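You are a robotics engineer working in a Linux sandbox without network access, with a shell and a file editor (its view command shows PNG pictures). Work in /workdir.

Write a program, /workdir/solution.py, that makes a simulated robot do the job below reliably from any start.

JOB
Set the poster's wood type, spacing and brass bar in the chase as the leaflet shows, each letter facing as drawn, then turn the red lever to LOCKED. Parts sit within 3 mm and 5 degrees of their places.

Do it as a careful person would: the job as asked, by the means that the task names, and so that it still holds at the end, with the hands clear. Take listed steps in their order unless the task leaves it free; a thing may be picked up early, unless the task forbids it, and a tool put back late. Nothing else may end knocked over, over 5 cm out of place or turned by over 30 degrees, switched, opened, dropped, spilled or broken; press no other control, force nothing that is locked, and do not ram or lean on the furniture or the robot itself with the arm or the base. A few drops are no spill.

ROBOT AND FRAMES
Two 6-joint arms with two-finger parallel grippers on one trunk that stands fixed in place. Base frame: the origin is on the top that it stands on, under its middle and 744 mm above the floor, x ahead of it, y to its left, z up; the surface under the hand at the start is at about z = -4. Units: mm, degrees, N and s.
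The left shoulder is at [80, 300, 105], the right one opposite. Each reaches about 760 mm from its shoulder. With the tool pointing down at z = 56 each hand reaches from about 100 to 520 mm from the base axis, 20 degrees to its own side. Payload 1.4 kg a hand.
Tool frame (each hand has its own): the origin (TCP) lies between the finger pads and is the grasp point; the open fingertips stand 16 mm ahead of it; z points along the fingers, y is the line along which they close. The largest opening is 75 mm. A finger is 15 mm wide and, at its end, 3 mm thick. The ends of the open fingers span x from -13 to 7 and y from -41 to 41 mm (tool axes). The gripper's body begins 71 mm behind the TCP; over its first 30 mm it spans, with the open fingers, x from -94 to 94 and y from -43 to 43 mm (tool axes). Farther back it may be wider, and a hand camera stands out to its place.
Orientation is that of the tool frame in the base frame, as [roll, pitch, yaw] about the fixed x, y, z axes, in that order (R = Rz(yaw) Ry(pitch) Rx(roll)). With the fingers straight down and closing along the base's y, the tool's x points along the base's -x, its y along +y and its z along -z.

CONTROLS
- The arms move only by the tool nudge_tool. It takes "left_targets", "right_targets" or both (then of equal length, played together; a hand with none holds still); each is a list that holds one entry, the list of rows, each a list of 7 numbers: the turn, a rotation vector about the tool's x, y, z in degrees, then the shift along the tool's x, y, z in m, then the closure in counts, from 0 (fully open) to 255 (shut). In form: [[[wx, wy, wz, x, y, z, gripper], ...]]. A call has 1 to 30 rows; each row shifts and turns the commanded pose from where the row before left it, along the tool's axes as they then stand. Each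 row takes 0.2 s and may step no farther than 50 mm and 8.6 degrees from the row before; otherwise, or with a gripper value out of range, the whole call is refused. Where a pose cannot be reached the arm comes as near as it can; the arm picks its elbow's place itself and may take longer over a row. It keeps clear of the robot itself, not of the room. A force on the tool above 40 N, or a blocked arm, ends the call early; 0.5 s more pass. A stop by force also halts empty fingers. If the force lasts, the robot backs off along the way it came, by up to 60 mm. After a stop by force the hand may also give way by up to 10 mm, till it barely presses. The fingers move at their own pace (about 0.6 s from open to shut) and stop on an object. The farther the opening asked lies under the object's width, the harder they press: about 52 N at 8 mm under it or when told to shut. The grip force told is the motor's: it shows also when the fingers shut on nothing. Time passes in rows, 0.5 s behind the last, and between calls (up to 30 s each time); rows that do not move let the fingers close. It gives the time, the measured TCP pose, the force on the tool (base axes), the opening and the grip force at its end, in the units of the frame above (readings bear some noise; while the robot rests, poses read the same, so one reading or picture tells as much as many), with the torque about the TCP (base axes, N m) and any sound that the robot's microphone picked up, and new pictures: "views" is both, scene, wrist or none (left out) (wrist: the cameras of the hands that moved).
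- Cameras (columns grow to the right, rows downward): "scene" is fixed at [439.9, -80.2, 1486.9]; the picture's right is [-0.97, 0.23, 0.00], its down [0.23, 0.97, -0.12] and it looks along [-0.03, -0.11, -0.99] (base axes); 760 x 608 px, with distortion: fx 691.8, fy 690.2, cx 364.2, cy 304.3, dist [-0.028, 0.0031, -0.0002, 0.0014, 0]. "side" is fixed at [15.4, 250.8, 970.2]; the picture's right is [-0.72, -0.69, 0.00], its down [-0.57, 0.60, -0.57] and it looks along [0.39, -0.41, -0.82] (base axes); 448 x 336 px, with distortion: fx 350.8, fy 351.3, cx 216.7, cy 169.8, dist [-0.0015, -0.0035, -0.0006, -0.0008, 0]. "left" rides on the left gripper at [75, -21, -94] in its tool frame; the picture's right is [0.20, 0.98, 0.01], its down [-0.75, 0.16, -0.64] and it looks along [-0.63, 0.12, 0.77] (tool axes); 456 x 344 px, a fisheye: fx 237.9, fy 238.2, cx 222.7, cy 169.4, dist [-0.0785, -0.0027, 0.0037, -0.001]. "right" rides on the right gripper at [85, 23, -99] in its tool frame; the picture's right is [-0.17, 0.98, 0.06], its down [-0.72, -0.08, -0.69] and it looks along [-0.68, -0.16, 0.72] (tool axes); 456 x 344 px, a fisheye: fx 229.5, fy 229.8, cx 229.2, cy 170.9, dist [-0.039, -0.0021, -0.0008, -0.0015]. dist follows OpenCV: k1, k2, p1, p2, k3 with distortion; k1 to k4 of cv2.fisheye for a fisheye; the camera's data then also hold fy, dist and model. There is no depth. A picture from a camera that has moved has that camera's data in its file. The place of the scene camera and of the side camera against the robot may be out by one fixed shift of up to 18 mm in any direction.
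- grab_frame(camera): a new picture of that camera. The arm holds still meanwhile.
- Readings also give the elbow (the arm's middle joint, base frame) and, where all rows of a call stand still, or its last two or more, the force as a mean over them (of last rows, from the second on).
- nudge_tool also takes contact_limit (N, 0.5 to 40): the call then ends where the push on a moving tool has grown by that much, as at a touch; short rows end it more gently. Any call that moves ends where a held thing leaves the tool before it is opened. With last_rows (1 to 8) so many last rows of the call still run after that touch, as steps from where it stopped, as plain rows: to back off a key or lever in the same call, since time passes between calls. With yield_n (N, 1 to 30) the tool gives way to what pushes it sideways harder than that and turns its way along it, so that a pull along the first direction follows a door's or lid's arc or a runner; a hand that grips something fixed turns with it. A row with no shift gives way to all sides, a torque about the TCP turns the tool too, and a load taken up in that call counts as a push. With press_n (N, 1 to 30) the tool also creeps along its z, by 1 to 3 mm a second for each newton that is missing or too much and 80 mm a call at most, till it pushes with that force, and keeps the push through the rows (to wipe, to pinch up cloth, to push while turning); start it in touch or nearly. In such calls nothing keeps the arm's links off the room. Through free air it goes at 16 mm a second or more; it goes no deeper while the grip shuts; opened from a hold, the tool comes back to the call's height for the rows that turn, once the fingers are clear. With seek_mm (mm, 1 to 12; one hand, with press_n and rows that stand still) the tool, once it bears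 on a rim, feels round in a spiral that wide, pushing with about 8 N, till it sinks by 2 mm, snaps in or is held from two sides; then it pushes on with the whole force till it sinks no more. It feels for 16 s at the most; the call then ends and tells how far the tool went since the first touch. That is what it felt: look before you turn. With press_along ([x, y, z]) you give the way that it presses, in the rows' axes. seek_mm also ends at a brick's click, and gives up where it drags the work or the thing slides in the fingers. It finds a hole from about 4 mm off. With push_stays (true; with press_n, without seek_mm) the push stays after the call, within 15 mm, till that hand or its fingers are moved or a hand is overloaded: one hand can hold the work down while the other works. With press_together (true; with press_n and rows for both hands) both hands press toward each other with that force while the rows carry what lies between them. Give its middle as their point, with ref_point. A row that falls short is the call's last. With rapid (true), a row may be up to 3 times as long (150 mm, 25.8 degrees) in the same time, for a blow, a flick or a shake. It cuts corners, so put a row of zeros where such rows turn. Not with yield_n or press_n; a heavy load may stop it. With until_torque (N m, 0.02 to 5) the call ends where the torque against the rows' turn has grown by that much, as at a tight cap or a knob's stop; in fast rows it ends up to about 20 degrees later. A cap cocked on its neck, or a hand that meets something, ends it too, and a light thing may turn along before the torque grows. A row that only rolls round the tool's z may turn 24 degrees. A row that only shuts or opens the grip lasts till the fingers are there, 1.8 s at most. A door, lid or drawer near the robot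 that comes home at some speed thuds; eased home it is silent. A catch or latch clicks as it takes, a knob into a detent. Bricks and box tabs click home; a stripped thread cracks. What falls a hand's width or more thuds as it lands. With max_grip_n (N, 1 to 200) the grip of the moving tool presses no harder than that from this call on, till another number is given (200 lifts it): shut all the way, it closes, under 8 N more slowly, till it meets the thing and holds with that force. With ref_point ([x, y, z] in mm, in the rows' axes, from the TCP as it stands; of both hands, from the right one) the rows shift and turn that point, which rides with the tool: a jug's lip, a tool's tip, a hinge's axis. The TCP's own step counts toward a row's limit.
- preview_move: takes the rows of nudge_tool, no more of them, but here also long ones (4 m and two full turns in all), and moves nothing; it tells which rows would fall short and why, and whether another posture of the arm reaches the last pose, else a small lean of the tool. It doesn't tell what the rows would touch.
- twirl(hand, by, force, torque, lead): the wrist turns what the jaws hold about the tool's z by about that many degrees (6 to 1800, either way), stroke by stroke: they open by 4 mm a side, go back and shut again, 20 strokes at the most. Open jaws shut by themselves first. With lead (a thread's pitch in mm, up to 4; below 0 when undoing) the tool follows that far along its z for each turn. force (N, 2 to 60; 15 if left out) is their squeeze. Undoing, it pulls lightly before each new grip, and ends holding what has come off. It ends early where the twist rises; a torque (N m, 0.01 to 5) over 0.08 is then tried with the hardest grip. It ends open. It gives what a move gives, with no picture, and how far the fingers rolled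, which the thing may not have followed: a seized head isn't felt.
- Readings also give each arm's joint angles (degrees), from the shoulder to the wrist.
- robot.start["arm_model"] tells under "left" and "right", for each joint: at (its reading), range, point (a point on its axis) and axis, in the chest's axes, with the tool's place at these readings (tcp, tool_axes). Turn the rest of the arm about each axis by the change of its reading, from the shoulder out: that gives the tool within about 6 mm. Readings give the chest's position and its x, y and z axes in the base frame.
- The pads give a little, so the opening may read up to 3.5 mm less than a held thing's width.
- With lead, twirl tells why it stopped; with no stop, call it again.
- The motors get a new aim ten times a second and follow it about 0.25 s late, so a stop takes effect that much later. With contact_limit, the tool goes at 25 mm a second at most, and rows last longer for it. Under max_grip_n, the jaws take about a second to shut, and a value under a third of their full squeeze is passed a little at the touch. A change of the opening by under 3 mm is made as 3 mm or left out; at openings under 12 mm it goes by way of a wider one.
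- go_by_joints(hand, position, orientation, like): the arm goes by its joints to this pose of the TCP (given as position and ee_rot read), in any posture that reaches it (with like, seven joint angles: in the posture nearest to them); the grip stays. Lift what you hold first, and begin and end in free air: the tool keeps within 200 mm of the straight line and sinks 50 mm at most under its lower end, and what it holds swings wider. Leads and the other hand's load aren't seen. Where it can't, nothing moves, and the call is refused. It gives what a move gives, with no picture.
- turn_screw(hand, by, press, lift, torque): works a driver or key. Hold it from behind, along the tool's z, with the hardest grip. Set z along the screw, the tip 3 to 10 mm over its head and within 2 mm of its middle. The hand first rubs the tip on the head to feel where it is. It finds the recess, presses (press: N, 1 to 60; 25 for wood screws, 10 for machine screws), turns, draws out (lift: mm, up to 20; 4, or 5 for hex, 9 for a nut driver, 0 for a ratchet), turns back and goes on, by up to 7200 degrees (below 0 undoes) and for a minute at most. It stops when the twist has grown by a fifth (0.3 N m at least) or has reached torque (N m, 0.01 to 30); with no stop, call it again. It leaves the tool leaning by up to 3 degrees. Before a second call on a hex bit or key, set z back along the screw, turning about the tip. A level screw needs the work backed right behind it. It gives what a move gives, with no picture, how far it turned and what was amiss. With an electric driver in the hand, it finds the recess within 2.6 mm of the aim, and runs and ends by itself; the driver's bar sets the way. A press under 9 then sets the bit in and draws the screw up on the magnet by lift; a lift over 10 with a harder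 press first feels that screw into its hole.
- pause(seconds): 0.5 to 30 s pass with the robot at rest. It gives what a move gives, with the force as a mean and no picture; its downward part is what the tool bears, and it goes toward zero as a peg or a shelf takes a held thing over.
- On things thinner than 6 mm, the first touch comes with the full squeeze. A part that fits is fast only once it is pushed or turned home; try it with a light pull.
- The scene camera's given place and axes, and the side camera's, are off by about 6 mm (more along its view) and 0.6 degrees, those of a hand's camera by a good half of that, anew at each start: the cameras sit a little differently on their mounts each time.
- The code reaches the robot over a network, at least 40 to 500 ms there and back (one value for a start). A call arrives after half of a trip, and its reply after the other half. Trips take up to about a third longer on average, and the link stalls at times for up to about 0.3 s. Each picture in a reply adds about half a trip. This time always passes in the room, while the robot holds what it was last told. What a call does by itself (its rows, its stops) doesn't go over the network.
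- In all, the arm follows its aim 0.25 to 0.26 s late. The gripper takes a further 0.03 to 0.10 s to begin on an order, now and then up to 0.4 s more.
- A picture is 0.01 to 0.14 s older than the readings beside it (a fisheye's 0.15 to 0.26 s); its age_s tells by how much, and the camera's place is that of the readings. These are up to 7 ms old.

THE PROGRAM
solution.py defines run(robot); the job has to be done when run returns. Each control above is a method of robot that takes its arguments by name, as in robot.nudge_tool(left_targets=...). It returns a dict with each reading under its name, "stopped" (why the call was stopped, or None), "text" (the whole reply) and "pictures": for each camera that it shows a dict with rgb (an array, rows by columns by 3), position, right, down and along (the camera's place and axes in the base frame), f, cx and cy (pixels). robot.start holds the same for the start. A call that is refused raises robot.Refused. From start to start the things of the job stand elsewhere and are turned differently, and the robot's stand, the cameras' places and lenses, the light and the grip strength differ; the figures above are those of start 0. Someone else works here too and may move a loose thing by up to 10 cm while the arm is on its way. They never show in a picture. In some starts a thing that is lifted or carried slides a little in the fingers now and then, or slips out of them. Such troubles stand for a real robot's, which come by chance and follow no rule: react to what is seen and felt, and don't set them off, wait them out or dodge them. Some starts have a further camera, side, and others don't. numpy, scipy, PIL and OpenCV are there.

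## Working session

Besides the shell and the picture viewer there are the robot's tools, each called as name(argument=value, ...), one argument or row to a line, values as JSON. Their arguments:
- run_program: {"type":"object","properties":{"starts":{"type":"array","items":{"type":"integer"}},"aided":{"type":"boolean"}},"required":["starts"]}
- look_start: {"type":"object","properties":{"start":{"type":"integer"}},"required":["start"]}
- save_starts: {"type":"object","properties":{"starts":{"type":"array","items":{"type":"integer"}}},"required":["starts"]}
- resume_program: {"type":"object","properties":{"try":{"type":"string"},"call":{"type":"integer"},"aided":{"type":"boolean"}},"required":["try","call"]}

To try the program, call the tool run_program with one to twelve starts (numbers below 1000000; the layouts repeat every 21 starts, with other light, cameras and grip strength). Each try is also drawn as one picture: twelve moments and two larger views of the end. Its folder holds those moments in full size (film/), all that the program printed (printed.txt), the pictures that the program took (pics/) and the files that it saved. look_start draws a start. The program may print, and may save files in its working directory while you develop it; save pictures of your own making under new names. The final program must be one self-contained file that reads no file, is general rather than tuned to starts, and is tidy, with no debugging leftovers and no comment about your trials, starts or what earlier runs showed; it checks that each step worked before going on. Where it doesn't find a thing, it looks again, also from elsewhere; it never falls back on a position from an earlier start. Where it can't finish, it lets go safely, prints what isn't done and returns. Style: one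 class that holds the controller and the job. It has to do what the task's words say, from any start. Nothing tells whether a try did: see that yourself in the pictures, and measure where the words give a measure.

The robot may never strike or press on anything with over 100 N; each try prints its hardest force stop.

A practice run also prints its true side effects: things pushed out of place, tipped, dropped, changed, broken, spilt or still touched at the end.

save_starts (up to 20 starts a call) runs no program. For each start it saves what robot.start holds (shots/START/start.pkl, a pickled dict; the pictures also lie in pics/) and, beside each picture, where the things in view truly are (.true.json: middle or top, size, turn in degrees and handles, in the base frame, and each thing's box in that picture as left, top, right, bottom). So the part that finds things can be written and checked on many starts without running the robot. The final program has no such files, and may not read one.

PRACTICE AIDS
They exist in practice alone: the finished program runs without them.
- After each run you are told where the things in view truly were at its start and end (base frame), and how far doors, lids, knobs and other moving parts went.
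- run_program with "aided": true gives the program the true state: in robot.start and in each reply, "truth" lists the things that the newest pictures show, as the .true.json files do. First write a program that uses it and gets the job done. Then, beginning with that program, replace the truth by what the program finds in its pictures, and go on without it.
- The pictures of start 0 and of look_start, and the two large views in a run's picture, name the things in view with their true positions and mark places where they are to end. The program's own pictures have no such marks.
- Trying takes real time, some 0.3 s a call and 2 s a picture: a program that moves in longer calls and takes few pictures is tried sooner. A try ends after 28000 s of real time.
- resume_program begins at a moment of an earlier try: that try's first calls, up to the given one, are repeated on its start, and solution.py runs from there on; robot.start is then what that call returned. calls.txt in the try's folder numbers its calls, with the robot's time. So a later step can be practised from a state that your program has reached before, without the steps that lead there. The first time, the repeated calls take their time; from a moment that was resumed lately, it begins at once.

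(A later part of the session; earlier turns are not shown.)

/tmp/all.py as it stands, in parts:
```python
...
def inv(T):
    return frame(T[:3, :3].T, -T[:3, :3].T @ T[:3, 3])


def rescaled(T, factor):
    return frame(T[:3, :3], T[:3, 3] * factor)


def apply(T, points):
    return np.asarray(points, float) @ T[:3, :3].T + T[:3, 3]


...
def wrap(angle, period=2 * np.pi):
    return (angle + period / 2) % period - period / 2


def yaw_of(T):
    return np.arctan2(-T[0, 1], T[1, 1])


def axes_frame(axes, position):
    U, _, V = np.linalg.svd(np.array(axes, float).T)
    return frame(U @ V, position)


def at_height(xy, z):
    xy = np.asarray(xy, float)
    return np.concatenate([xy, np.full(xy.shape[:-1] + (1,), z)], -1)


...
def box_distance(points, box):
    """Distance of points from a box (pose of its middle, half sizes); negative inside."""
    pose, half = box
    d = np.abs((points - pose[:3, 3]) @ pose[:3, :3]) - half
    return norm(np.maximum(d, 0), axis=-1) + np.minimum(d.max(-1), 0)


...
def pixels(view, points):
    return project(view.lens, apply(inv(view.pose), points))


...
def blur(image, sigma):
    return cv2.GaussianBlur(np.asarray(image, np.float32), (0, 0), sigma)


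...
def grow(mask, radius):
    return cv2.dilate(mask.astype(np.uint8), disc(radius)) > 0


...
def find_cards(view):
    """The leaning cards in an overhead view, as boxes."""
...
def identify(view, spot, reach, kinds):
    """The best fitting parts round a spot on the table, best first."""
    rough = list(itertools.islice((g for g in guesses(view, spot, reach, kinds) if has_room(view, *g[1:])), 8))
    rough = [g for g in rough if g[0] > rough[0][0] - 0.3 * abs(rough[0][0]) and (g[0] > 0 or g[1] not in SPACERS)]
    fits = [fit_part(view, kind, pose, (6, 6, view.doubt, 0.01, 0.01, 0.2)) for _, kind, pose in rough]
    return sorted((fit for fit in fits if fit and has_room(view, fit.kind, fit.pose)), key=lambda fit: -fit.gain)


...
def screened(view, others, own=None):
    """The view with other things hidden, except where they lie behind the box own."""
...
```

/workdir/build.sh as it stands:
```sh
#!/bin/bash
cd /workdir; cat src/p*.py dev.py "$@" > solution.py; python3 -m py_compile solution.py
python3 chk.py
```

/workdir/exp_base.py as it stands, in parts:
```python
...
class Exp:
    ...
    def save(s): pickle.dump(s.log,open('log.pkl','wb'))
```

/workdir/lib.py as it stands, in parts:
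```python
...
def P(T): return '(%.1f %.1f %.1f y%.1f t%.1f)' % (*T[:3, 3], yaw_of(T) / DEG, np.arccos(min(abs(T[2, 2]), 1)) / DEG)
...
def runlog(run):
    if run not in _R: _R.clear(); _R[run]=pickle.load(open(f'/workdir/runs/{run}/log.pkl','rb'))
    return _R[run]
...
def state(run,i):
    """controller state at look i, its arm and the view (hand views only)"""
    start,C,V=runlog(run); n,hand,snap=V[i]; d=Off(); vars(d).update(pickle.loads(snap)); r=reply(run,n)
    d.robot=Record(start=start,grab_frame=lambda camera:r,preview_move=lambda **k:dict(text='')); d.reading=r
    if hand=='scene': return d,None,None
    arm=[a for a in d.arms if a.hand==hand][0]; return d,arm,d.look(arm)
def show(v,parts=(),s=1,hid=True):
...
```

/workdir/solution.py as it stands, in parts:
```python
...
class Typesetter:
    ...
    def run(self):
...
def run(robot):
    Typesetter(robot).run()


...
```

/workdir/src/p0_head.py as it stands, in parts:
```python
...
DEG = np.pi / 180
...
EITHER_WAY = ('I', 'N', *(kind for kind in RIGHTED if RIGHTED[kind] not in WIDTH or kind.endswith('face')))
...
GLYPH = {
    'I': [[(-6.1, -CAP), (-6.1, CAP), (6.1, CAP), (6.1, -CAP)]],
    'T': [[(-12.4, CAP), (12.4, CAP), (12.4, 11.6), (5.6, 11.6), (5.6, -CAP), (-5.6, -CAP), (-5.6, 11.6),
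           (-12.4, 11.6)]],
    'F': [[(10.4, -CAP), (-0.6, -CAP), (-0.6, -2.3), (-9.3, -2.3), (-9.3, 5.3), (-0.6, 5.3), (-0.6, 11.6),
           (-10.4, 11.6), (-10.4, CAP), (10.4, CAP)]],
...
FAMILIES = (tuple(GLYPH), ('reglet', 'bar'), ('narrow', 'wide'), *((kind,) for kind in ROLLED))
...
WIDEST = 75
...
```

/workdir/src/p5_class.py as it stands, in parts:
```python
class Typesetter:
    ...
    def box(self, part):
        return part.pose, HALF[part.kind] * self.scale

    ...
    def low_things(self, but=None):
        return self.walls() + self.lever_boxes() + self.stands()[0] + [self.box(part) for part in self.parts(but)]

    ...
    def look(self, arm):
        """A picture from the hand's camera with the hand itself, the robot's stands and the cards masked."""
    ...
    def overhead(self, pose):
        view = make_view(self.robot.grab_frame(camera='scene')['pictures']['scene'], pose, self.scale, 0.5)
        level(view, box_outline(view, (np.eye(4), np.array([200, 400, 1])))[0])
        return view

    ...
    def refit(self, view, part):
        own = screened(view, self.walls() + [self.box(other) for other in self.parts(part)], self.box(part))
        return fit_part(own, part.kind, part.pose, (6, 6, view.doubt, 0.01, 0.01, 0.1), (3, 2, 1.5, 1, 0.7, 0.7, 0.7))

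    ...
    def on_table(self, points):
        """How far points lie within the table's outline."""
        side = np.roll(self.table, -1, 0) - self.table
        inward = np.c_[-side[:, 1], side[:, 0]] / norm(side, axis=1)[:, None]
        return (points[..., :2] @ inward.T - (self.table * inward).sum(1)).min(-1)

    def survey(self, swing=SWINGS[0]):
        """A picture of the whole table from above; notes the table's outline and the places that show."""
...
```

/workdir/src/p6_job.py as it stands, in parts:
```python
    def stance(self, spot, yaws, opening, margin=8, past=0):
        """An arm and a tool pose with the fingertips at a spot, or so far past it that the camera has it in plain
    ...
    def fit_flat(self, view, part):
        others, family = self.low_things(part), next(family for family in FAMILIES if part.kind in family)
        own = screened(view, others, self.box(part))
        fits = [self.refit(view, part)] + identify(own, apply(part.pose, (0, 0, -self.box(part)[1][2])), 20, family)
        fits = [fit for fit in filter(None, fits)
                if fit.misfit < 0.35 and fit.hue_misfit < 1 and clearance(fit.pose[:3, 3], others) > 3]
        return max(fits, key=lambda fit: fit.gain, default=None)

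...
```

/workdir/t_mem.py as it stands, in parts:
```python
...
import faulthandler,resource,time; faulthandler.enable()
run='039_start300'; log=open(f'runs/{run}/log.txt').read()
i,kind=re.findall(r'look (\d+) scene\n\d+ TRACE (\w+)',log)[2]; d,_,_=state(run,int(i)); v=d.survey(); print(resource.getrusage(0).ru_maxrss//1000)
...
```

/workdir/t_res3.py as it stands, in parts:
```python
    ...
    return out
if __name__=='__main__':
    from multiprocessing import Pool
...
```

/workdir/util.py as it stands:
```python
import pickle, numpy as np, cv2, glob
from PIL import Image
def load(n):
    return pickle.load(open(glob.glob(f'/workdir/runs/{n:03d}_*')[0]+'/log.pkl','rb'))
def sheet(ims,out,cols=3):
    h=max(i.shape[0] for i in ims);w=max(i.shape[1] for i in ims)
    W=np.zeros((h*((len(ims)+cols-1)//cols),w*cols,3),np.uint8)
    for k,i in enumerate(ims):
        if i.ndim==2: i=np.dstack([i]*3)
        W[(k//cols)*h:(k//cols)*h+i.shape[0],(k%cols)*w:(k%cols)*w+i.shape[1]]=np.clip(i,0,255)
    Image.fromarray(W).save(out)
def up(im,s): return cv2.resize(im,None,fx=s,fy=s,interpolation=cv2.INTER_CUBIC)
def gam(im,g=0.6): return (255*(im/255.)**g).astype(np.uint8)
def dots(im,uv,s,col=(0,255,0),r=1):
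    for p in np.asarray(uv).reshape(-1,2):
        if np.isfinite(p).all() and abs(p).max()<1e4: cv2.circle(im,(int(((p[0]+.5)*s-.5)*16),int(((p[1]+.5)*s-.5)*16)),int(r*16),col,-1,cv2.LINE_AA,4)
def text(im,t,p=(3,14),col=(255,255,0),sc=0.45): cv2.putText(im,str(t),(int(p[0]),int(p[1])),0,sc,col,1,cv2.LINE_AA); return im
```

View /workdir/v/a.png

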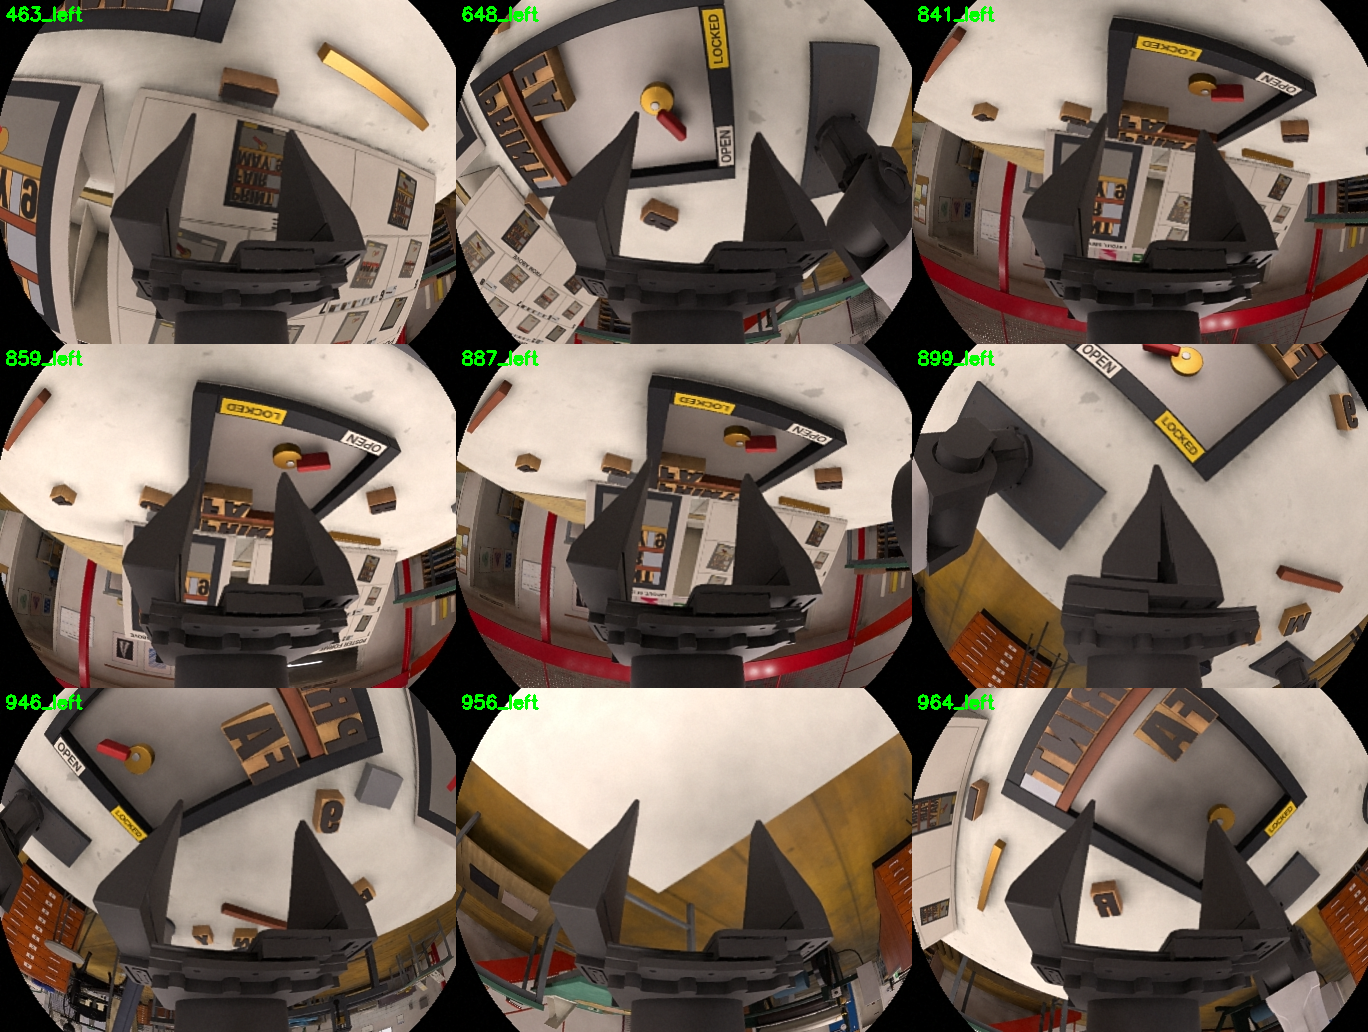

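View /workdir/v/b.png

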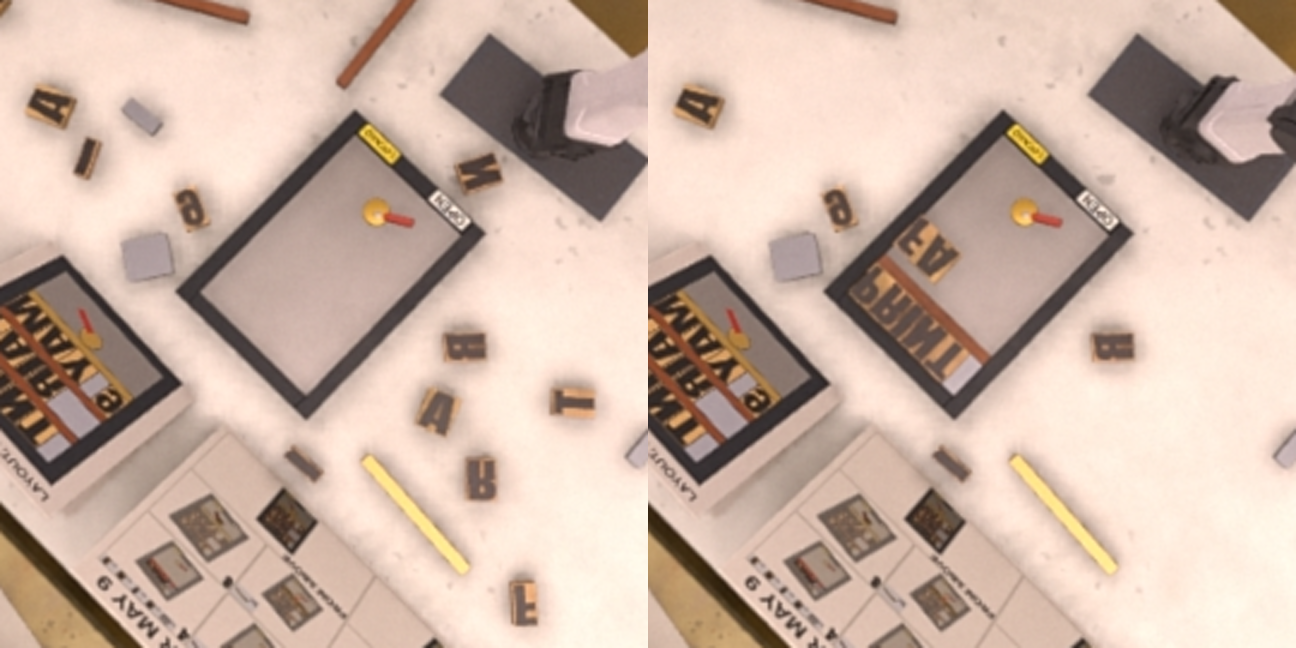

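```bash
cd /workdir && cp solution.py old/solution_041.py && cat > j_short.py <<'E'


def job(d):
    step, count = d.next_step, [0]
    def limited():
        if sum(bool(s.part) for s in d.slots) >= 10 or count[0] > 1: raise SystemError('enough')
        count[0] += sum(bool(s.part) for s in d.slots) == 9
        step()
    d.next_step = limited
    d.run()
E
./build.sh j_short.py; cat lib.py; cat lg.sh
```

```text
import glob
_s=''.join(open(_f).read() for _f in sorted(glob.glob('/workdir/src/p*.py'))); open('/tmp/all.py','w').write(_s); exec(compile(_s,'/tmp/all.py','exec')); say=print
from util import load,sheet,up,gam,dots,text,pickle
np.set_printoptions(suppress=True,linewidth=200,precision=2)
SCALE={0:1.143,1:1.044,2:1.028,3:1.12,4:.982,5:1.029,6:1.143,7:1.081,8:.994,9:1.093,10:1.071}
DEBUG=[0]
def P(T): return '(%.1f %.1f %.1f y%.1f t%.1f)' % (*T[:3, 3], yaw_of(T) / DEG, np.arccos(min(abs(T[2, 2]), 1)) / DEG)
_R={}
def runlog(run):
    if run not in _R: _R.clear(); _R[run]=pickle.load(open(f'/workdir/runs/{run}/log.pkl','rb'))
    return _R[run]
def reply(run,n):
    out=dict(runlog(run)[1][n-1][2]); out['pictures']={k:{**p,'rgb':cv2.imdecode(p['rgb'],1)} for k,p in out.get('pictures',{}).items()}; return out
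class Off(Typesetter):
    def __init__(s): pass
    def follow(s,*a,**k): pass
    def send(s,*a,**k): pass
    def park(s,*a,**k): pass
def state(run,i):
    """controller state at look i, its arm and the view (hand views only)"""
    start,C,V=runlog(run); n,hand,snap=V[i]; d=Off(); vars(d).update(pickle.loads(snap)); r=reply(run,n)
    d.robot=Record(start=start,grab_frame=lambda camera:r,preview_move=lambda **k:dict(text='')); d.reading=r
    if hand=='scene': return d,None,None
    arm=[a for a in d.arms if a.hand==hand][0]; return d,arm,d.look(arm)
def show(v,parts=(),s=1,hid=True):
    im=np.clip(v.image*190,0,255).astype(np.uint8)
    if hid: im[v.hidden]=im[v.hidden]*[.6,.8,.6]+[0,30,0]
    im=up(im,s) if s!=1 else im
    for p in parts:
        c=box_corners((p.pose,HALF[p.kind]*v.scale)); uv=(pixels(v,dense(c[4:],6))+.5)*s-.5
        cv2.polylines(im,[(uv*16).astype(np.int32)],True,(0,0,255),1,cv2.LINE_AA,4); text(im,p.kind[:3],uv.max(0),(255,0,0))
    return im
#!/bin/bash
# lg.sh run_start from to : compact log
awk -v a=$2 -v b=$3 '$1>=a && $1<=b' runs/${1/_/_start}/log.txt | sed -E 's/ dq \[[^]]*\] bias \[[^]]*\]//; s/ +/ /g; s/\[ /[/g' | cut -c1-${4:-150}
```

run_program(
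  starts=[325],
)

```text
start 325: the program ran to its end; ended at 808 s after 445 calls; force stops 0; side effects: none; picture: runs/042_start325/film.png
truly, at the start (base frame, mm): poster letter p middle [325.0, -252.0, 5.0], turned -179.0 degrees; poster letter r middle [392.0, 475.0, 5.0], turned -51.0 degrees; poster letter i middle [391.0, -55.0, 5.0], turned 111.0 degrees; poster letter n middle [143.0, 276.0, 5.0], turned -123.0 degrees; poster letter t middle [270.0, 500.0, 5.0], turned -144.0 degrees; narrow spacing block middle [320.0, -40.0, 1.0], turned -180.0 degrees; reglet strip middle [197.0, -91.0, 1.0], turned 114.0 degrees; poster letter f middle [461.0, 586.0, 5.0], turned -49.0 degrees; poster letter a middle [373.0, -121.0, 5.0], turned -163.0 degrees; poster letter i middle [494.0, 324.0, 5.0], turned -3.0 degrees; poster letter r middle [296.0, 378.0, 5.0], turned -140.0 degrees; wide spacing block middle [432.0, 62.0, 1.0], turned 141.0 degrees; reglet strip middle [85.0, 100.0, 1.0], turned 1.0 degrees; poster letter m middle [138.0, -130.0, 5.0], turned 138.0 degrees; poster letter a middle [366.0, 397.0, 5.0], turned 106.0 degrees; poster letter y middle [79.0, -76.0, 5.0], turned -27.0 degrees
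truly, at the end (base frame, mm): poster letter p middle [405.0, 144.0, 10.0], turned -95.0 degrees; poster letter r middle [392.0, 475.0, 5.0], turned -51.0 degrees; poster letter i middle [409.0, 196.0, 10.0], turned -95.0 degrees; poster letter n middle [411.0, 220.0, 10.0], turned 85.0 degrees; poster letter t middle [414.0, 251.0, 10.0], turned -95.0 degrees; narrow spacing block middle [416.0, 274.0, 6.0], turned 85.0 degrees; reglet strip middle [197.0, -91.0, 1.0], turned 114.0 degrees; poster letter f middle [336.0, 147.0, 10.0], turned -95.0 degrees; poster letter a middle [373.0, -121.0, 5.0], turned -163.0 degrees; poster letter i middle [343.0, 214.0, 10.0], turned -95.0 degrees; poster letter r middle [407.0, 173.0, 10.0], turned -95.0 degrees; wide spacing block middle [432.0, 62.0, 1.0], turned 141.0 degrees; reglet strip middle [382.0, 209.0, 6.0], turned -95.0 degrees; poster letter m middle [138.0, -130.0, 5.0], turned 138.0 degrees; poster letter a middle [339.0, 177.0, 10.0], turned -95.0 degrees; poster letter y middle [79.0, -76.0, 5.0], turned -27.0 degrees
Traceback (most recent call last):
  File "solution.py", line 2355, in run
    try: job(d)
         ~~~^^^
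  File "solution.py", line 2371, in job
    d.run()
    ~~~~~^^
  File "solution.py", line 2248, in run
    self.work()
    ~~~~~~~~~^^
  File "solution.py", line 2234, in work
    self.next_step()
    ~~~~~~~~~~~~~~^^
  File "solution.py", line 2367, in limited
    if sum(bool(s.part) for s in d.slots) >= 10 or count[0] > 1: raise SystemError('enough')
                                                                 ^^^^^^^^^^^^^^^^^^^^^^^^^^^
SystemError: enough
```

```bash
cd /workdir && grep -n -E "PLAN I|INSPECT I|refit I|TROUBLE|take_in 1[5-9]" runs/042_start325/log.txt | cut -c1-260; n=$(grep -E "PLAN I" runs/042_start325/log.txt | tail -1 | cut -d' ' -f1); ./lg.sh 042_325 $n $((n+6)) 200; cat runs/041_start325/pics/463_left.json; ls runs/042_start325/pics | tail -12
```

```text
93:55   take_in 18 gone new reglet(-218.3 -134.3 2.0 y6.2 t0.0) reglet(-90.7 -313.4 2.0 y118.9 t0.0) P(50.7 -461.2 6.2 y-170.9 t0.0) M(-145.6 -357.0 6.2 y143.1 t0.0) Y(-208.9 -308.9 6.2 y-20.8 t0.0) bar(124.2 237.2 2.0 y86.5 t0.0) F(112.1 378.9 6.2 y-43.0 t0.0
99:59   take_in 18 gone new
126:77   take_in 17 gone new
156:97   take_in 16 gone new
158:97 TROUBLE the N does not lie as it seemed to
166:101   take_in 16 gone new
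168:101 TROUBLE the N does not lie as it seemed to
178:108   take_in 16 gone new
188:115   take_in 16 gone new N(-185.3 -9.0 6.2 y74.2 t0.0)
198:156   take_in 16 gone new
220:172   take_in 16 gone new
243:188 PLAN I (98.7 -260.4 6.2 y115.3 t0.0) ('left', 2, 0, 10, '1.0', array([ 1.55,  0.  , 15.97]), False) 0.1s t 351.4
247:191    refit I [-1.85  1.42  1.13] [ 1.15  1.15 -0.14] mis 0.02 hue 0.03 shown 1.00 ok
248:191   take_in 15 gone new
249:191  INSPECT I (98.7 -260.4 6.2 y115.1 t0.0) fix [ 0.49  2.27 -1.13]
269:206    refit I [-0.62 -0.41 -0.65] [0.05 0.57 0.25] mis 0.08 hue 0.05 shown 0.99 ok
398:303    refit I [-0.19 -0.23 -0.64] [-0.92  0.26 -0.5 ] mis 0.07 hue 0.12 shown 0.93 ok
550:421 PLAN I (167.3 123.8 6.2 y4.8 t0.0) ('left', 0, 0, 10, '1.0', array([ 1.55,  0.  , 15.97]), False) 0.2s t 759.8
554:424    refit I [ 0.96  2.44 -0.67] [-1.19 -1.16 -2.34] mis 0.05 hue 0.04 shown 1.00 ok
556:424  INSPECT I (167.3 123.8 6.2 y2.2 t0.0) fix [-1.21 -2.67  0.89]
582:445    refit I [ 0.05 -0.14 -0.36] [-1.56  1.17 -0.86] mis 0.08 hue 0.05 shown 0.99 ok
421 look 56 scene
421 refit R [-1.01 0.2 0.1 ] [-0.81 -1.14 1.15] mis 0.02 hue 0.09 shown 1.00 ok
421 take_in 10 gone reglet(-90.7 -313.4 2.0 y118.9 t0.0) M(-145.6 -357.0 6.2 y143.2 t0.0) Y(-208.9 -308.9 6.2 y-21.2 t0.0) bar(124.4 237.4 2.0 y86.8 t0.0) A(86.4 -328.1 6.2 y-157.2 t0.0) 9(60.5 -144.7
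421 PLAN I (167.3 123.8 6.2 y4.8 t0.0) ('left', 0, 0, 10, '1.0', array([1.55, 0. , 15.97]), False) 0.2s t 759.8
423 mv l 17 (167.5 123.9 66.2 y5.0 t10.5) [1.49 0.2 2.06] e68 w 58.7 [-7.0, -0.3, -1.2] 
424 mv l 2 T (168.6 122.7 66.5 y4.8 t10.7) [1.12 -1.19 0.29] e68 w 58.7 [-4.4, -0.3, -0.5] 
424 look 57 left
424 refit I [0.96 2.44 -0.67] [-1.19 -1.16 -2.34] mis 0.05 hue 0.04 shown 1.00 ok
424 take_in 10 gone new
424 INSPECT I (167.3 123.8 6.2 y2.2 t0.0) fix [-1.21 -2.67 0.89]
425 mv l 4 (166.2 122.8 41.7 y2.4 t10.1) [-0.05 0.5 1.48] e73 w 58.7 [0.9, -0.2, 0.8] 
426 mv l 3 (167.3 122.9 28.7 y1.8 t10.7) [1.23 -0.86 6.5 ] e75 w 58.7 [1.8, 0.0, 1.3] 
427 mv l 1 (167.0 122.5 28.3 y1.9 t10.7) [1.06 -2.17 6.1 ] e75 w 58.9 [-1.7, -0.1, 3.4] 
{"position": [401.4, 298.1, 145.0], "right": [-0.2302, 0.9727, -0.0288], "down": [0.5446, 0.1534, 0.8246], "along": [0.8065, 0.1741, -0.5651], "f": 229.3, "cx": 236.2, "cy": 172.0, "fy": 229.5, "dist": [-0.0429, 0.0009, 0.0018, -0.0021], "model": "fisheye", "age_s": 0.181}457_scene.json
457_scene.png
462_scene.json
462_scene.png
465_left.json
465_left.png
473_scene.json
473_scene.png
478_left.json
478_left.png
486_left.json
486_left.png
```

```bash
cd /workdir && export OMP_NUM_THREADS=1 && grep -E "look [0-9]+ scene" -A3 runs/042_start325/log.txt | grep -E "scene|take_in" | sed -E 's/ y[-0-9.]+ t0.0//g' | cut -c1-900; cat > t_325.py <<'E'
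from lib import *
from PIL import Image
import json
run='042_start325'
def pic(n):
    j=json.load(open(f'runs/041_start325/pics/{n}.json')); j['rgb']=np.array(Image.open(f'runs/041_start325/pics/{n}.png').convert('RGB')); return j
def cam(p): return axes_frame([p[k] for k in ('right','down','along')],p['position'])
d,arm,v=state(run,57)
print([ (P(c[0]),c[1]) for c in d.cards], d.scale)
ims=[show(v,d.loose)]
old=d.reading['pictures']['left']; new=pic('463_left')
d.robot.grab_frame=lambda camera:dict(pictures=dict(scene=pic('075_scene')))
sv=d.overhead(rescaled(d.scene,d.scale)); cards=find_cards(sv); print([ (P(c[0]),c[1]) for c in cards])
d.reading['pictures']['left']=new
arm.fix=v.pose@inv(cam(old))@cam(new)@inv(v.pose)@arm.fix
part=[p for p in d.loose if p.kind=='I'][0]
for cs in (d.cards,cards):
    d.cards=cs
    v2=d.look(arm); ims.append(show(v2,d.loose))
    f=d.refit(v2,part); print(f and (f.misfit,f.hue_misfit,f.shown,P(f.pose))); f=d.fit_flat(v2,part); print(f and (f.kind,f.misfit,f.hue_misfit,f.shown,P(f.pose)))
Image.fromarray(np.hstack(ims)).save('v/a.png')
E
python3 t_325.py
```

```text
3   look 0 scene
55   look 15 scene
55   take_in 18 gone new reglet(-218.3 -134.3 2.0) reglet(-90.7 -313.4 2.0) P(50.7 -461.2 6.2) M(-145.6 -357.0 6.2) Y(-208.9 -308.9 6.2) bar(124.2 237.2 2.0) F(112.1 378.9 6.2) A(86.4 -328.1 6.2) T(-69.2 277.7 6.2) N(-175.6 45.2 6.2) A(33.9 184.8 6.2) 9(60.5 -144.7 6.2) I(98.7 -260.4 6.2) N(53.2 262.5 6.2) N(-34.6 158.8 6.2) narrow(-85.9 363.0 2.0) wide(129.1 -144.3 2.0) narrow(28.3 -252.0 2.0)
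416   look 55 scene
416   take_in 9 gone reglet(-90.7 -313.4 2.0) M(-145.6 -357.0 6.2) Y(-208.9 -308.9 6.2) bar(124.2 237.2 2.0) A(86.4 -328.1 6.2) 9(60.5 -144.7 6.2) narrow(-85.9 363.0 2.0) wide(129.1 -144.3 2.0) new reglet(-90.7 -313.4 2.0) M(-145.6 -357.0 6.2) Y(-208.9 -308.9 6.2) bar(124.4 237.4 2.0) A(86.4 -328.1 6.2) 9(60.5 -144.7 6.2) narrow(-86.0 363.7 2.0) wide(128.8 -144.4 2.0)
421   look 56 scene
421   take_in 10 gone reglet(-90.7 -313.4 2.0) M(-145.6 -357.0 6.2) Y(-208.9 -308.9 6.2) bar(124.4 237.4 2.0) A(86.4 -328.1 6.2) 9(60.5 -144.7 6.2) narrow(-86.0 363.7 2.0) wide(128.8 -144.4 2.0) new reglet(-90.7 -313.4 2.0) M(-145.6 -357.1 6.2) Y(-208.8 -308.8 6.2) bar(124.3 237.3 2.0) A(86.3 -328.1 6.2) 9(60.5 -144.7 6.2) I(167.3 123.8 6.2) narrow(-85.5 363.0 2.0) wide(129.3 -144.4 2.0)
[('(261.2 -115.8 126.3 y-3.0 t30.0)', array([  3.  , 116.84, 145.82])), ('(271.5 252.0 134.2 y-0.0 t30.0)', array([  3., 215., 155.]))] 1.0651548174247232
[('(261.2 -115.8 126.3 y-3.0 t30.0)', array([  3.  , 116.84, 145.82])), ('(271.5 252.0 134.2 y-0.0 t30.0)', array([  3., 215., 155.]))]
(np.float32(0.041408844), np.float32(0.032659978), np.float32(0.9999999), '(167.5 126.2 6.8 y2.7 t1.1)')
('P', np.float32(0.04325618), np.float32(0.06921371), np.float32(0.82410264), '(175.2 127.3 4.8 y-176.8 t2.4)')
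(np.float32(0.041408844), np.float32(0.032659978), np.float32(0.9999999), '(167.5 126.2 6.8 y2.7 t1.1)')
('P', np.float32(0.04325618), np.float32(0.06921371), np.float32(0.82410264), '(175.2 127.3 4.8 y-176.8 t2.4)')
```

View /workdir/v/a.png

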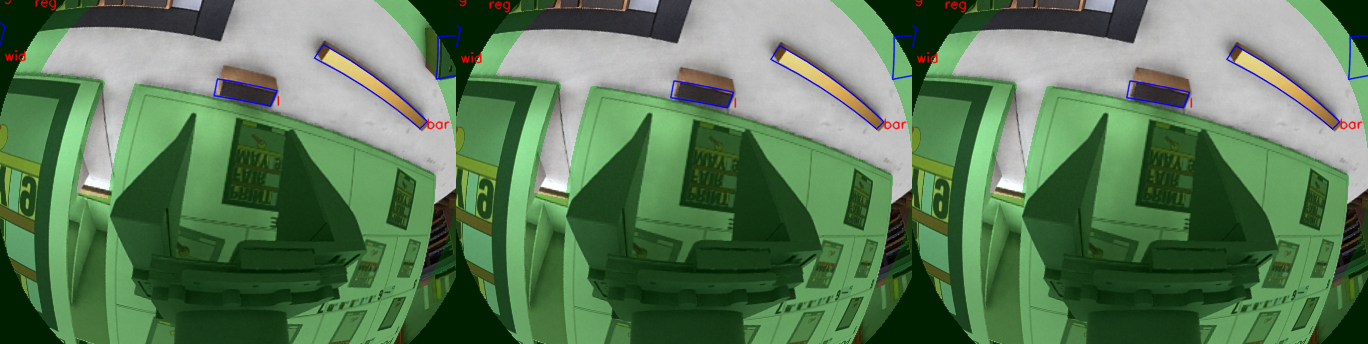

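```bash
cd /workdir && export OMP_NUM_THREADS=1 && cat >> t_325.py <<'E'
own=screened(v2,d.low_things(part),d.box(part))
for f in identify(own, apply(part.pose, (0, 0, -d.box(part)[1][2])), 20, FAMILIES[0]): print(f.kind,'%.0f %.2f %.2f %.2f'%(f.gain,f.misfit,f.hue_misfit,f.shown))
for spot in ((175.2,127.3),(167,124)):
  for past in (45,10,-25,-40):
    try: a,t=d.stance(at_height(spot,15),np.radians(range(0,360,45)),WIDEST,15,past); print(spot,past,a.hand,P(t))
    except RuntimeError as e: print(spot,past,e)
for i in (15,55,56):
    d,_,_=state(run,i); sv=d.survey()
    light, warmth, _ = np.moveaxis(blur(sv.tones, 2), -1, 0); st=warmth / (0.05 + 0.07 * light)
    u=pixels(sv,np.array([167.3,123.8,12])).astype(int); c=np.s_[u[1]-8:u[1]+9,u[0]-8:u[0]+9]
    print(i,'seed',st[c].max(),(st*~grow(sv.hidden,3))[c].max(),'light',light[c].min(),'warm',warmth[c].max(),'on',d.on_table(np.array([167.3,123.8,12])))
    for f in identify(sv,np.array([167.3,123.8,-5.5]),28,FAMILIES[0]+FAMILIES[1])[:3]: print('  ',f.kind,'%.0f %.2f %.2f %.2f'%(f.gain,f.misfit,f.hue_misfit,f.shown))
E
python3 t_325.py; ls runs | grep -E '^0(3[4-9]|4)' | tr '\n' ' '; cat t_sur.py | head -40
```

```text
[('(261.2 -115.8 126.3 y-3.0 t30.0)', array([  3.  , 116.84, 145.82])), ('(271.5 252.0 134.2 y-0.0 t30.0)', array([  3., 215., 155.]))] 1.0651548174247232
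[('(261.2 -115.8 126.3 y-3.0 t30.0)', array([  3.  , 116.84, 145.82])), ('(271.5 252.0 134.2 y-0.0 t30.0)', array([  3., 215., 155.]))]
(np.float32(0.041408844), np.float32(0.032659978), np.float32(0.9999999), '(167.5 126.2 6.8 y2.7 t1.1)')
('P', np.float32(0.04325618), np.float32(0.06921371), np.float32(0.82410264), '(175.2 127.3 4.8 y-176.8 t2.4)')
(np.float32(0.041408844), np.float32(0.032659978), np.float32(0.9999999), '(167.5 126.2 6.8 y2.7 t1.1)')
('P', np.float32(0.04325618), np.float32(0.06921371), np.float32(0.82410264), '(175.2 127.3 4.8 y-176.8 t2.4)')
P 426 0.04 0.07 0.82
M 425 0.04 0.05 0.63
I 424 0.04 0.03 1.00
M 422 0.05 0.06 0.62
R 420 0.05 0.07 0.76
N 420 0.05 0.07 0.71
9 419 0.05 0.06 0.84
R 417 0.05 0.07 0.76
(175.2, 127.3) 45 left (140.6 161.9 30.6 y135.0 t20.0)
(175.2, 127.3) 10 a place is out of reach
(175.2, 127.3) -25 left (149.0 127.3 31.5 y-0.0 t10.0)
(175.2, 127.3) -40 left (135.7 127.3 30.5 y-0.0 t0.0)
(167, 124) 45 left (132.4 158.6 30.6 y135.0 t20.0)
(167, 124) 10 left (174.0 124.0 32.1 y-0.0 t20.0)
(167, 124) -25 left (142.5 124.0 30.5 y-0.0 t0.0)
(167, 124) -40 left (127.5 124.0 30.5 y-0.0 t0.0)
15 seed 0.97749066 0.97749066 light 0.53448087 warm 0.091625504 on 223.62425250858067
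   bar 72 0.11 0.09 1.00
55 seed 0.97775745 0.97775745 light 0.527216 warm 0.090103164 on 223.62425250858067
   I 18 0.02 0.11 1.00
56 seed 1.0003853 1.0003853 light 0.5320958 warm 0.093753174 on 223.62425250858067
   I 18 0.02 0.14 1.00
034_start304 035_start304 035_start308 036_start119 036_start308 036_start312 036_start313 036_start314 036_start315 036_start316 036_start317 036_start318 036_start319 036_start320 036_start321 037_start300 037_start301 037_start302 037_start305 037_start307 037_start310 037_start312 037_start316 038_start322 038_start323 039_start300 039_start301 039_start302 039_start305 040_start119 040_start303 040_start305 040_start307 040_start308 040_start310 040_start312 040_start316 041_start324 041_start325 041_start326 041_start327 041_start328 041_start329 041_start330 041_start331 041_start332 041_start333 041_start334 041_start335 042_start325 from lib import *
import sys,collections
want=collections.Counter(k for l in FORME for k in l)
for f in ['runs/'+r.replace('_','_start') for r in sys.argv[1:]]:
    run=f.split('/')[1]; start,C,V=runlog(run)
    i=[k for k,v in enumerate(V) if v[1]=='scene' and k>3][0]
    old=pickle.loads(V[i+1][2])['loose']
    d,_,_=state(run,i); d.survey(); del DEBUG[1:]
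    o,n=(collections.Counter(p.kind for p in l) for l in (old,d.loose))
    print(run,'old miss',list((want-o).elements()),'extra',list((o-want).elements()),'| new miss',list((want-n).elements()),'extra',list((n-want).elements()),flush=True)
```

```bash
cd /workdir && export OMP_NUM_THREADS=1 && cat > t_card.py <<'E'
from lib import *
import sys,os
def looks(run):
    last=None
    for l in open(f'runs/{run}/log.txt'):
        w=l.split()
        if len(w)>3 and w[1]=='look': last=(int(w[2]),w[3])
        if len(w)>3 and w[1]=='INSPECT' and w[2] in GLYPH and w[3].startswith('(') and last[1]!='scene':
            yield last[0],w[2],np.array([float(w[3][1:]),float(w[4])]),float(w[6][1:])
def rank(d,v,part,kind,yaw):
    others=d.low_things(part); own=screened(v,others,d.box(part))
    fits=[d.refit(v,part)]+identify(own, apply(part.pose, (0, 0, -d.box(part)[1][2])), 20, FAMILIES[0])
    fits=[f for f in fits if f and f.misfit<.35 and f.hue_misfit<1]
    ok=lambda f:f.kind==kind and (kind in EITHER_WAY or abs(wrap(yaw_of(f.pose)-yaw*DEG))<1)
    a=max([f for f in fits if ok(f)],key=lambda f:f.gain,default=None); b=max([f for f in fits if not ok(f)],key=lambda f:f.gain,default=None)
    return ('true %.0f mis %.2f sh %.2f'%(a.gain,a.misfit,a.shown) if a else 'NO TRUE')+(' | %s %.3f sh %.2f'%(b.kind,b.gain/(a.gain if a else 1),b.shown) if b else ' | -'),a
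if __name__=='__main__':
  runs=[r.split('/')[1] for r in sorted(glob.glob('runs/0[234]*/log.pkl'))][::-1][int(sys.argv[1])::2]
  for run in runs:
    try:
      for i,kind,xy,yaw in looks(run):
        if xy[0]<110: continue
        s=pickle.loads(runlog(run)[2][i][2])
        gap=min(box_distance(at_height(xy,0),c) for c in s['cards'])
        if gap>48: continue
        d,arm,v=state(run,i); part=min(d.loose,key=lambda p:norm(p.pose[:2,3]-xy))
        if part.kind not in GLYPH: continue
        r1,a=rank(d,v,part,kind,yaw)
        cards,d.cards=d.cards,[]; v2=Record(**{**vars(v),'hidden':d.look(arm).hidden}); d.cards=cards
        r2,b=rank(d,v2,part,kind,yaw)
        print(run,i,part.kind,kind,'gap %.0f'%gap,'card',np.argmin([box_distance(at_height(xy,0),c) for c in sorted(cards,key=lambda c:-c[1][1])]),r1,'   ||',r2,a and b and (b.pose-a.pose)[:3,3],flush=True)
    except Exception as e: print(run,'ERR',repr(e)[:60])
E
(timeout 500 python3 t_card.py 0 > /tmp/c0 & timeout 500 python3 t_card.py 1 > /tmp/c1; wait); cat /tmp/c0 /tmp/c1 | grep -v ERR | sed 's/_start/_/' | sort -k6 -n | head -70; grep -c ERR /tmp/c0 /tmp/c1
```

```text
020_31 61 I R gap 23 card 0 true 492 mis 0.03 sh 0.74 | I 0.996 sh 1.00    || NO TRUE | I 484.137 sh 1.00 None
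020_31 66 I I gap 23 card 0 true 477 mis 0.02 sh 1.00 | M 0.988 sh 0.61    || true 473 mis 0.03 sh 1.00 | 9 0.662 sh 1.00 [ 0.08 -0.17  0.24]
024_115 66 I I gap 23 card 0 true 552 mis 0.03 sh 0.94 | N 0.996 sh 0.64    || true 596 mis 0.05 sh 1.00 | 9 0.536 sh 1.00 [-1.97 -0.22  4.35]
028_52 18 I I gap 24 card 0 true 300 mis 0.02 sh 1.00 | -    || true 300 mis 0.02 sh 1.00 | - [ 0. -0.  0.]
029_52 20 I N gap 24 card 0 true 436 mis 0.03 sh 0.61 | I 0.999 sh 0.83    || true 69 mis 0.28 sh 1.00 | I 7.599 sh 1.00 [ 18.31  12.99 -15.  ]
029_52 23 N F gap 24 card 0 true 420 mis 0.03 sh 0.72 | I 0.995 sh 0.82    || NO TRUE | I 511.458 sh 1.00 None
030_304 29 I 9 gap 24 card 0 true 358 mis 0.03 sh 0.79 | N 0.997 sh 0.67    || NO TRUE | I 431.166 sh 1.00 None
030_304 53 I 9 gap 24 card 0 true 344 mis 0.03 sh 0.79 | I 0.995 sh 0.99    || NO TRUE | I 428.183 sh 1.00 None
030_304 55 I P gap 24 card 0 true 350 mis 0.03 sh 0.76 | R 0.999 sh 0.72    || NO TRUE | I 440.190 sh 1.00 None
030_304 57 I I gap 24 card 0 true 341 mis 0.03 sh 0.99 | 9 0.989 sh 0.79    || true 426 mis 0.04 sh 1.00 | - [-1.85 -0.34  4.55]
042_325 57 I I gap 24 card 0 true 418 mis 0.04 sh 1.00 | M 0.999 sh 0.63    || true 421 mis 0.04 sh 1.00 | 9 0.808 sh 1.00 [-0.01 -0.09  0.26]
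022_11 35 P P gap 25 card 0 true 658 mis 0.05 sh 0.73 | F 0.706 sh 0.77    || true 828 mis 0.06 sh 0.96 | F 0.624 sh 0.98 [0.16 0.32 0.47]
030_305 35 P P gap 25 card 0 true 682 mis 0.08 sh 0.72 | Y 0.660 sh 0.71    || true 931 mis 0.09 sh 0.96 | F 0.572 sh 0.98 [ 0.63  0.88 -0.31]
037_305 60 P P gap 25 card 0 true 688 mis 0.07 sh 0.81 | F 0.406 sh 0.87    || true 751 mis 0.08 sh 1.00 | F 0.448 sh 1.00 [ 0.75  0.33 -2.03]
040_305 36 P P gap 25 card 0 true 664 mis 0.08 sh 0.74 | F 0.574 sh 0.77    || true 880 mis 0.08 sh 0.97 | F 0.567 sh 0.99 [0.21 0.42 0.27]
020_29 61 9 9 gap 26 card 0 true 532 mis 0.03 sh 1.00 | 9 0.618 sh 1.00    || true 532 mis 0.03 sh 1.00 | 9 0.617 sh 1.00 [0.   0.   0.01]
023_106 27 I I gap 26 card 0 true 588 mis 0.03 sh 1.00 | 9 0.244 sh 0.63    || true 585 mis 0.03 sh 1.00 | - [ 0.02 -0.03 -0.15]
024_116 35 P P gap 26 card 0 true 463 mis 0.04 sh 0.66 | Y 0.765 sh 0.66    || true 687 mis 0.04 sh 0.91 | F 0.626 sh 0.94 [0.59 0.56 0.14]
036_316 27 I I gap 26 card 0 true 400 mis 0.02 sh 1.00 | F 0.291 sh 0.93    || true 399 mis 0.02 sh 1.00 | 9 0.216 sh 1.00 [ 0.01 -0.04 -0.07]
037_316 27 I I gap 26 card 0 true 398 mis 0.02 sh 1.00 | F 0.284 sh 0.95    || true 396 mis 0.02 sh 1.00 | 9 0.270 sh 1.00 [ 0.15 -0.12 -0.39]
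040_316 34 I I gap 26 card 0 true 433 mis 0.02 sh 1.00 | F 0.335 sh 0.94    || true 431 mis 0.02 sh 1.00 | 9 0.308 sh 1.00 [ 0.12 -0.13 -0.31]
023_107 50 R R gap 29 card 0 true 776 mis 0.04 sh 0.99 | R 0.972 sh 0.98    || true 770 mis 0.04 sh 1.00 | N 1.021 sh 1.00 [-0.22 -0.25  1.09]
030_302 61 9 9 gap 29 card 0 true 584 mis 0.03 sh 1.00 | 9 0.790 sh 1.00    || true 584 mis 0.03 sh 1.00 | 9 0.790 sh 1.00 [0. 0. 0.]
036_317 51 R R gap 29 card 0 true 475 mis 0.03 sh 0.96 | M 0.983 sh 0.79    || true 475 mis 0.04 sh 1.00 | N 1.046 sh 1.00 [-0.14 -0.25  1.23]
037_302 57 9 9 gap 29 card 0 true 587 mis 0.04 sh 1.00 | 9 0.840 sh 1.00    || true 587 mis 0.04 sh 1.00 | 9 0.840 sh 1.00 [0. 0. 0.]
020_23 54 R R gap 31 card 0 true 528 mis 0.03 sh 0.99 | R 0.951 sh 0.98    || true 520 mis 0.04 sh 1.00 | N 0.986 sh 1.00 [-0.08 -0.19  0.5 ]
022_15 36 P P gap 32 card 1 true 625 mis 0.04 sh 1.00 | F 0.523 sh 1.00    || true 625 mis 0.04 sh 1.00 | F 0.523 sh 1.00 [-0. -0. -0.]
022_13 77 A A gap 35 card 0 true 645 mis 0.04 sh 1.00 | R 0.615 sh 1.00    || true 645 mis 0.04 sh 1.00 | R 0.615 sh 1.00 [ 0. -0.  0.]
024_118 96 A A gap 35 card 0 true 703 mis 0.04 sh 1.00 | R 0.592 sh 1.00    || true 703 mis 0.04 sh 1.00 | R 0.592 sh 1.00 [-0.  0. -0.]
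030_302 41 F F gap 35 card 1 true 769 mis 0.05 sh 1.00 | P 0.807 sh 1.00    || true 768 mis 0.05 sh 1.00 | P 0.809 sh 1.00 [ 0.12  0.   -0.02]
030_307 79 A A gap 35 card 0 true 536 mis 0.03 sh 1.00 | R 0.725 sh 1.00    || true 536 mis 0.03 sh 1.00 | R 0.725 sh 1.00 [ 0. -0.  0.]
040_307 103 A A gap 35 card 0 true 561 mis 0.04 sh 1.00 | R 0.709 sh 1.00    || true 561 mis 0.04 sh 1.00 | R 0.709 sh 1.00 [ 0. -0.  0.]
020_29 41 F F gap 36 card 1 true 591 mis 0.06 sh 1.00 | P 0.739 sh 1.00    || true 590 mis 0.06 sh 1.00 | P 0.747 sh 1.00 [ 0.06  0.02 -0.11]
024_113 46 F F gap 36 card 1 true 607 mis 0.04 sh 1.00 | P 0.854 sh 1.00    || true 607 mis 0.04 sh 1.00 | P 0.852 sh 1.00 [ 0.06  0.02 -0.05]
037_307 52 A A gap 36 card 0 true 615 mis 0.03 sh 1.00 | R 0.722 sh 1.00    || true 615 mis 0.03 sh 1.00 | R 0.722 sh 1.00 [ 0. -0.  0.]
024_116 19 T T gap 40 card 1 true 958 mis 0.03 sh 1.00 | Y 0.669 sh 1.00    || true 958 mis 0.03 sh 1.00 | Y 0.669 sh 1.00 [-0.01 -0.01  0.03]
023_111 64 9 9 gap 43 card 1 true 848 mis 0.03 sh 1.00 | 9 0.901 sh 1.00    || true 848 mis 0.03 sh 1.00 | 9 0.901 sh 1.00 [ 0.  0. -0.]
036_321 62 9 9 gap 43 card 1 true 696 mis 0.05 sh 1.00 | 9 0.883 sh 1.00    || true 696 mis 0.05 sh 1.00 | 9 0.883 sh 1.00 [ 0.  0. -0.]
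020_27 64 9 9 gap 44 card 1 true 745 mis 0.04 sh 1.00 | 9 0.894 sh 1.00    || true 745 mis 0.04 sh 1.00 | 9 0.894 sh 1.00 [ 0. -0.  0.]
030_300 61 9 9 gap 44 card 1 true 712 mis 0.04 sh 1.00 | 9 0.877 sh 1.00    || true 712 mis 0.04 sh 1.00 | 9 0.877 sh 1.00 [-0.  0. -0.]
022_14 27 I I gap 45 card 0 true 716 mis 0.04 sh 1.00 | -    || true 714 mis 0.04 sh 1.00 | - [-0.05 -0.01  0.05]
022_11 19 T T gap 46 card 1 true 698 mis 0.02 sh 1.00 | Y 0.778 sh 1.00    || true 698 mis 0.02 sh 1.00 | Y 0.778 sh 1.00 [ 0. -0.  0.]
030_305 19 T T gap 46 card 1 true 684 mis 0.03 sh 1.00 | Y 0.640 sh 1.00    || true 684 mis 0.03 sh 1.00 | Y 0.640 sh 1.00 [-0. -0.  0.]
030_308 27 I I gap 46 card 0 true 494 mis 0.03 sh 1.00 | -    || true 491 mis 0.03 sh 1.00 | - [-0.05  0.02  0.05]
036_308 33 I I gap 46 card 0 true 520 mis 0.03 sh 1.00 | -    || true 520 mis 0.03 sh 1.00 | - [ 0.43 -0.44 -0.94]
037_305 19 T T gap 46 card 1 true 692 mis 0.03 sh 1.00 | Y 0.682 sh 1.00    || true 692 mis 0.03 sh 1.00 | Y 0.681 sh 1.00 [ 0.    0.01 -0.  ]
040_305 19 T T gap 46 card 1 true 715 mis 0.03 sh 1.00 | Y 0.652 sh 1.00    || true 715 mis 0.03 sh 1.00 | Y 0.652 sh 1.00 [-0. -0.  0.]
040_308 34 I I gap 46 card 0 true 493 mis 0.03 sh 1.00 | -    || true 493 mis 0.03 sh 1.00 | - [-0.  0.  0.]
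024_119 27 I I gap 47 card 0 true 608 mis 0.02 sh 1.00 | -    || true 608 mis 0.02 sh 1.00 | - [-0.  0.  0.]
024_124 61 9 9 gap 47 card 0 true 375 mis 0.05 sh 1.00 | 9 0.842 sh 1.00    || true 375 mis 0.05 sh 1.00 | 9 0.842 sh 1.00 [0. 0. 0.]
036_119 27 I I gap 47 card 0 true 581 mis 0.02 sh 1.00 | -    || true 582 mis 0.02 sh 1.00 | - [ 0.02 -0.05 -0.09]
036_313 62 9 9 gap 47 card 0 true 420 mis 0.04 sh 1.00 | 9 0.871 sh 1.00    || true 420 mis 0.04 sh 1.00 | 9 0.871 sh 1.00 [0. 0. 0.]
040_119 40 I I gap 47 card 0 true 595 mis 0.02 sh 1.00 | -    || true 595 mis 0.02 sh 1.00 | - [-0.03  0.08  0.1 ]
/tmp/c0:1
/tmp/c1:0
```

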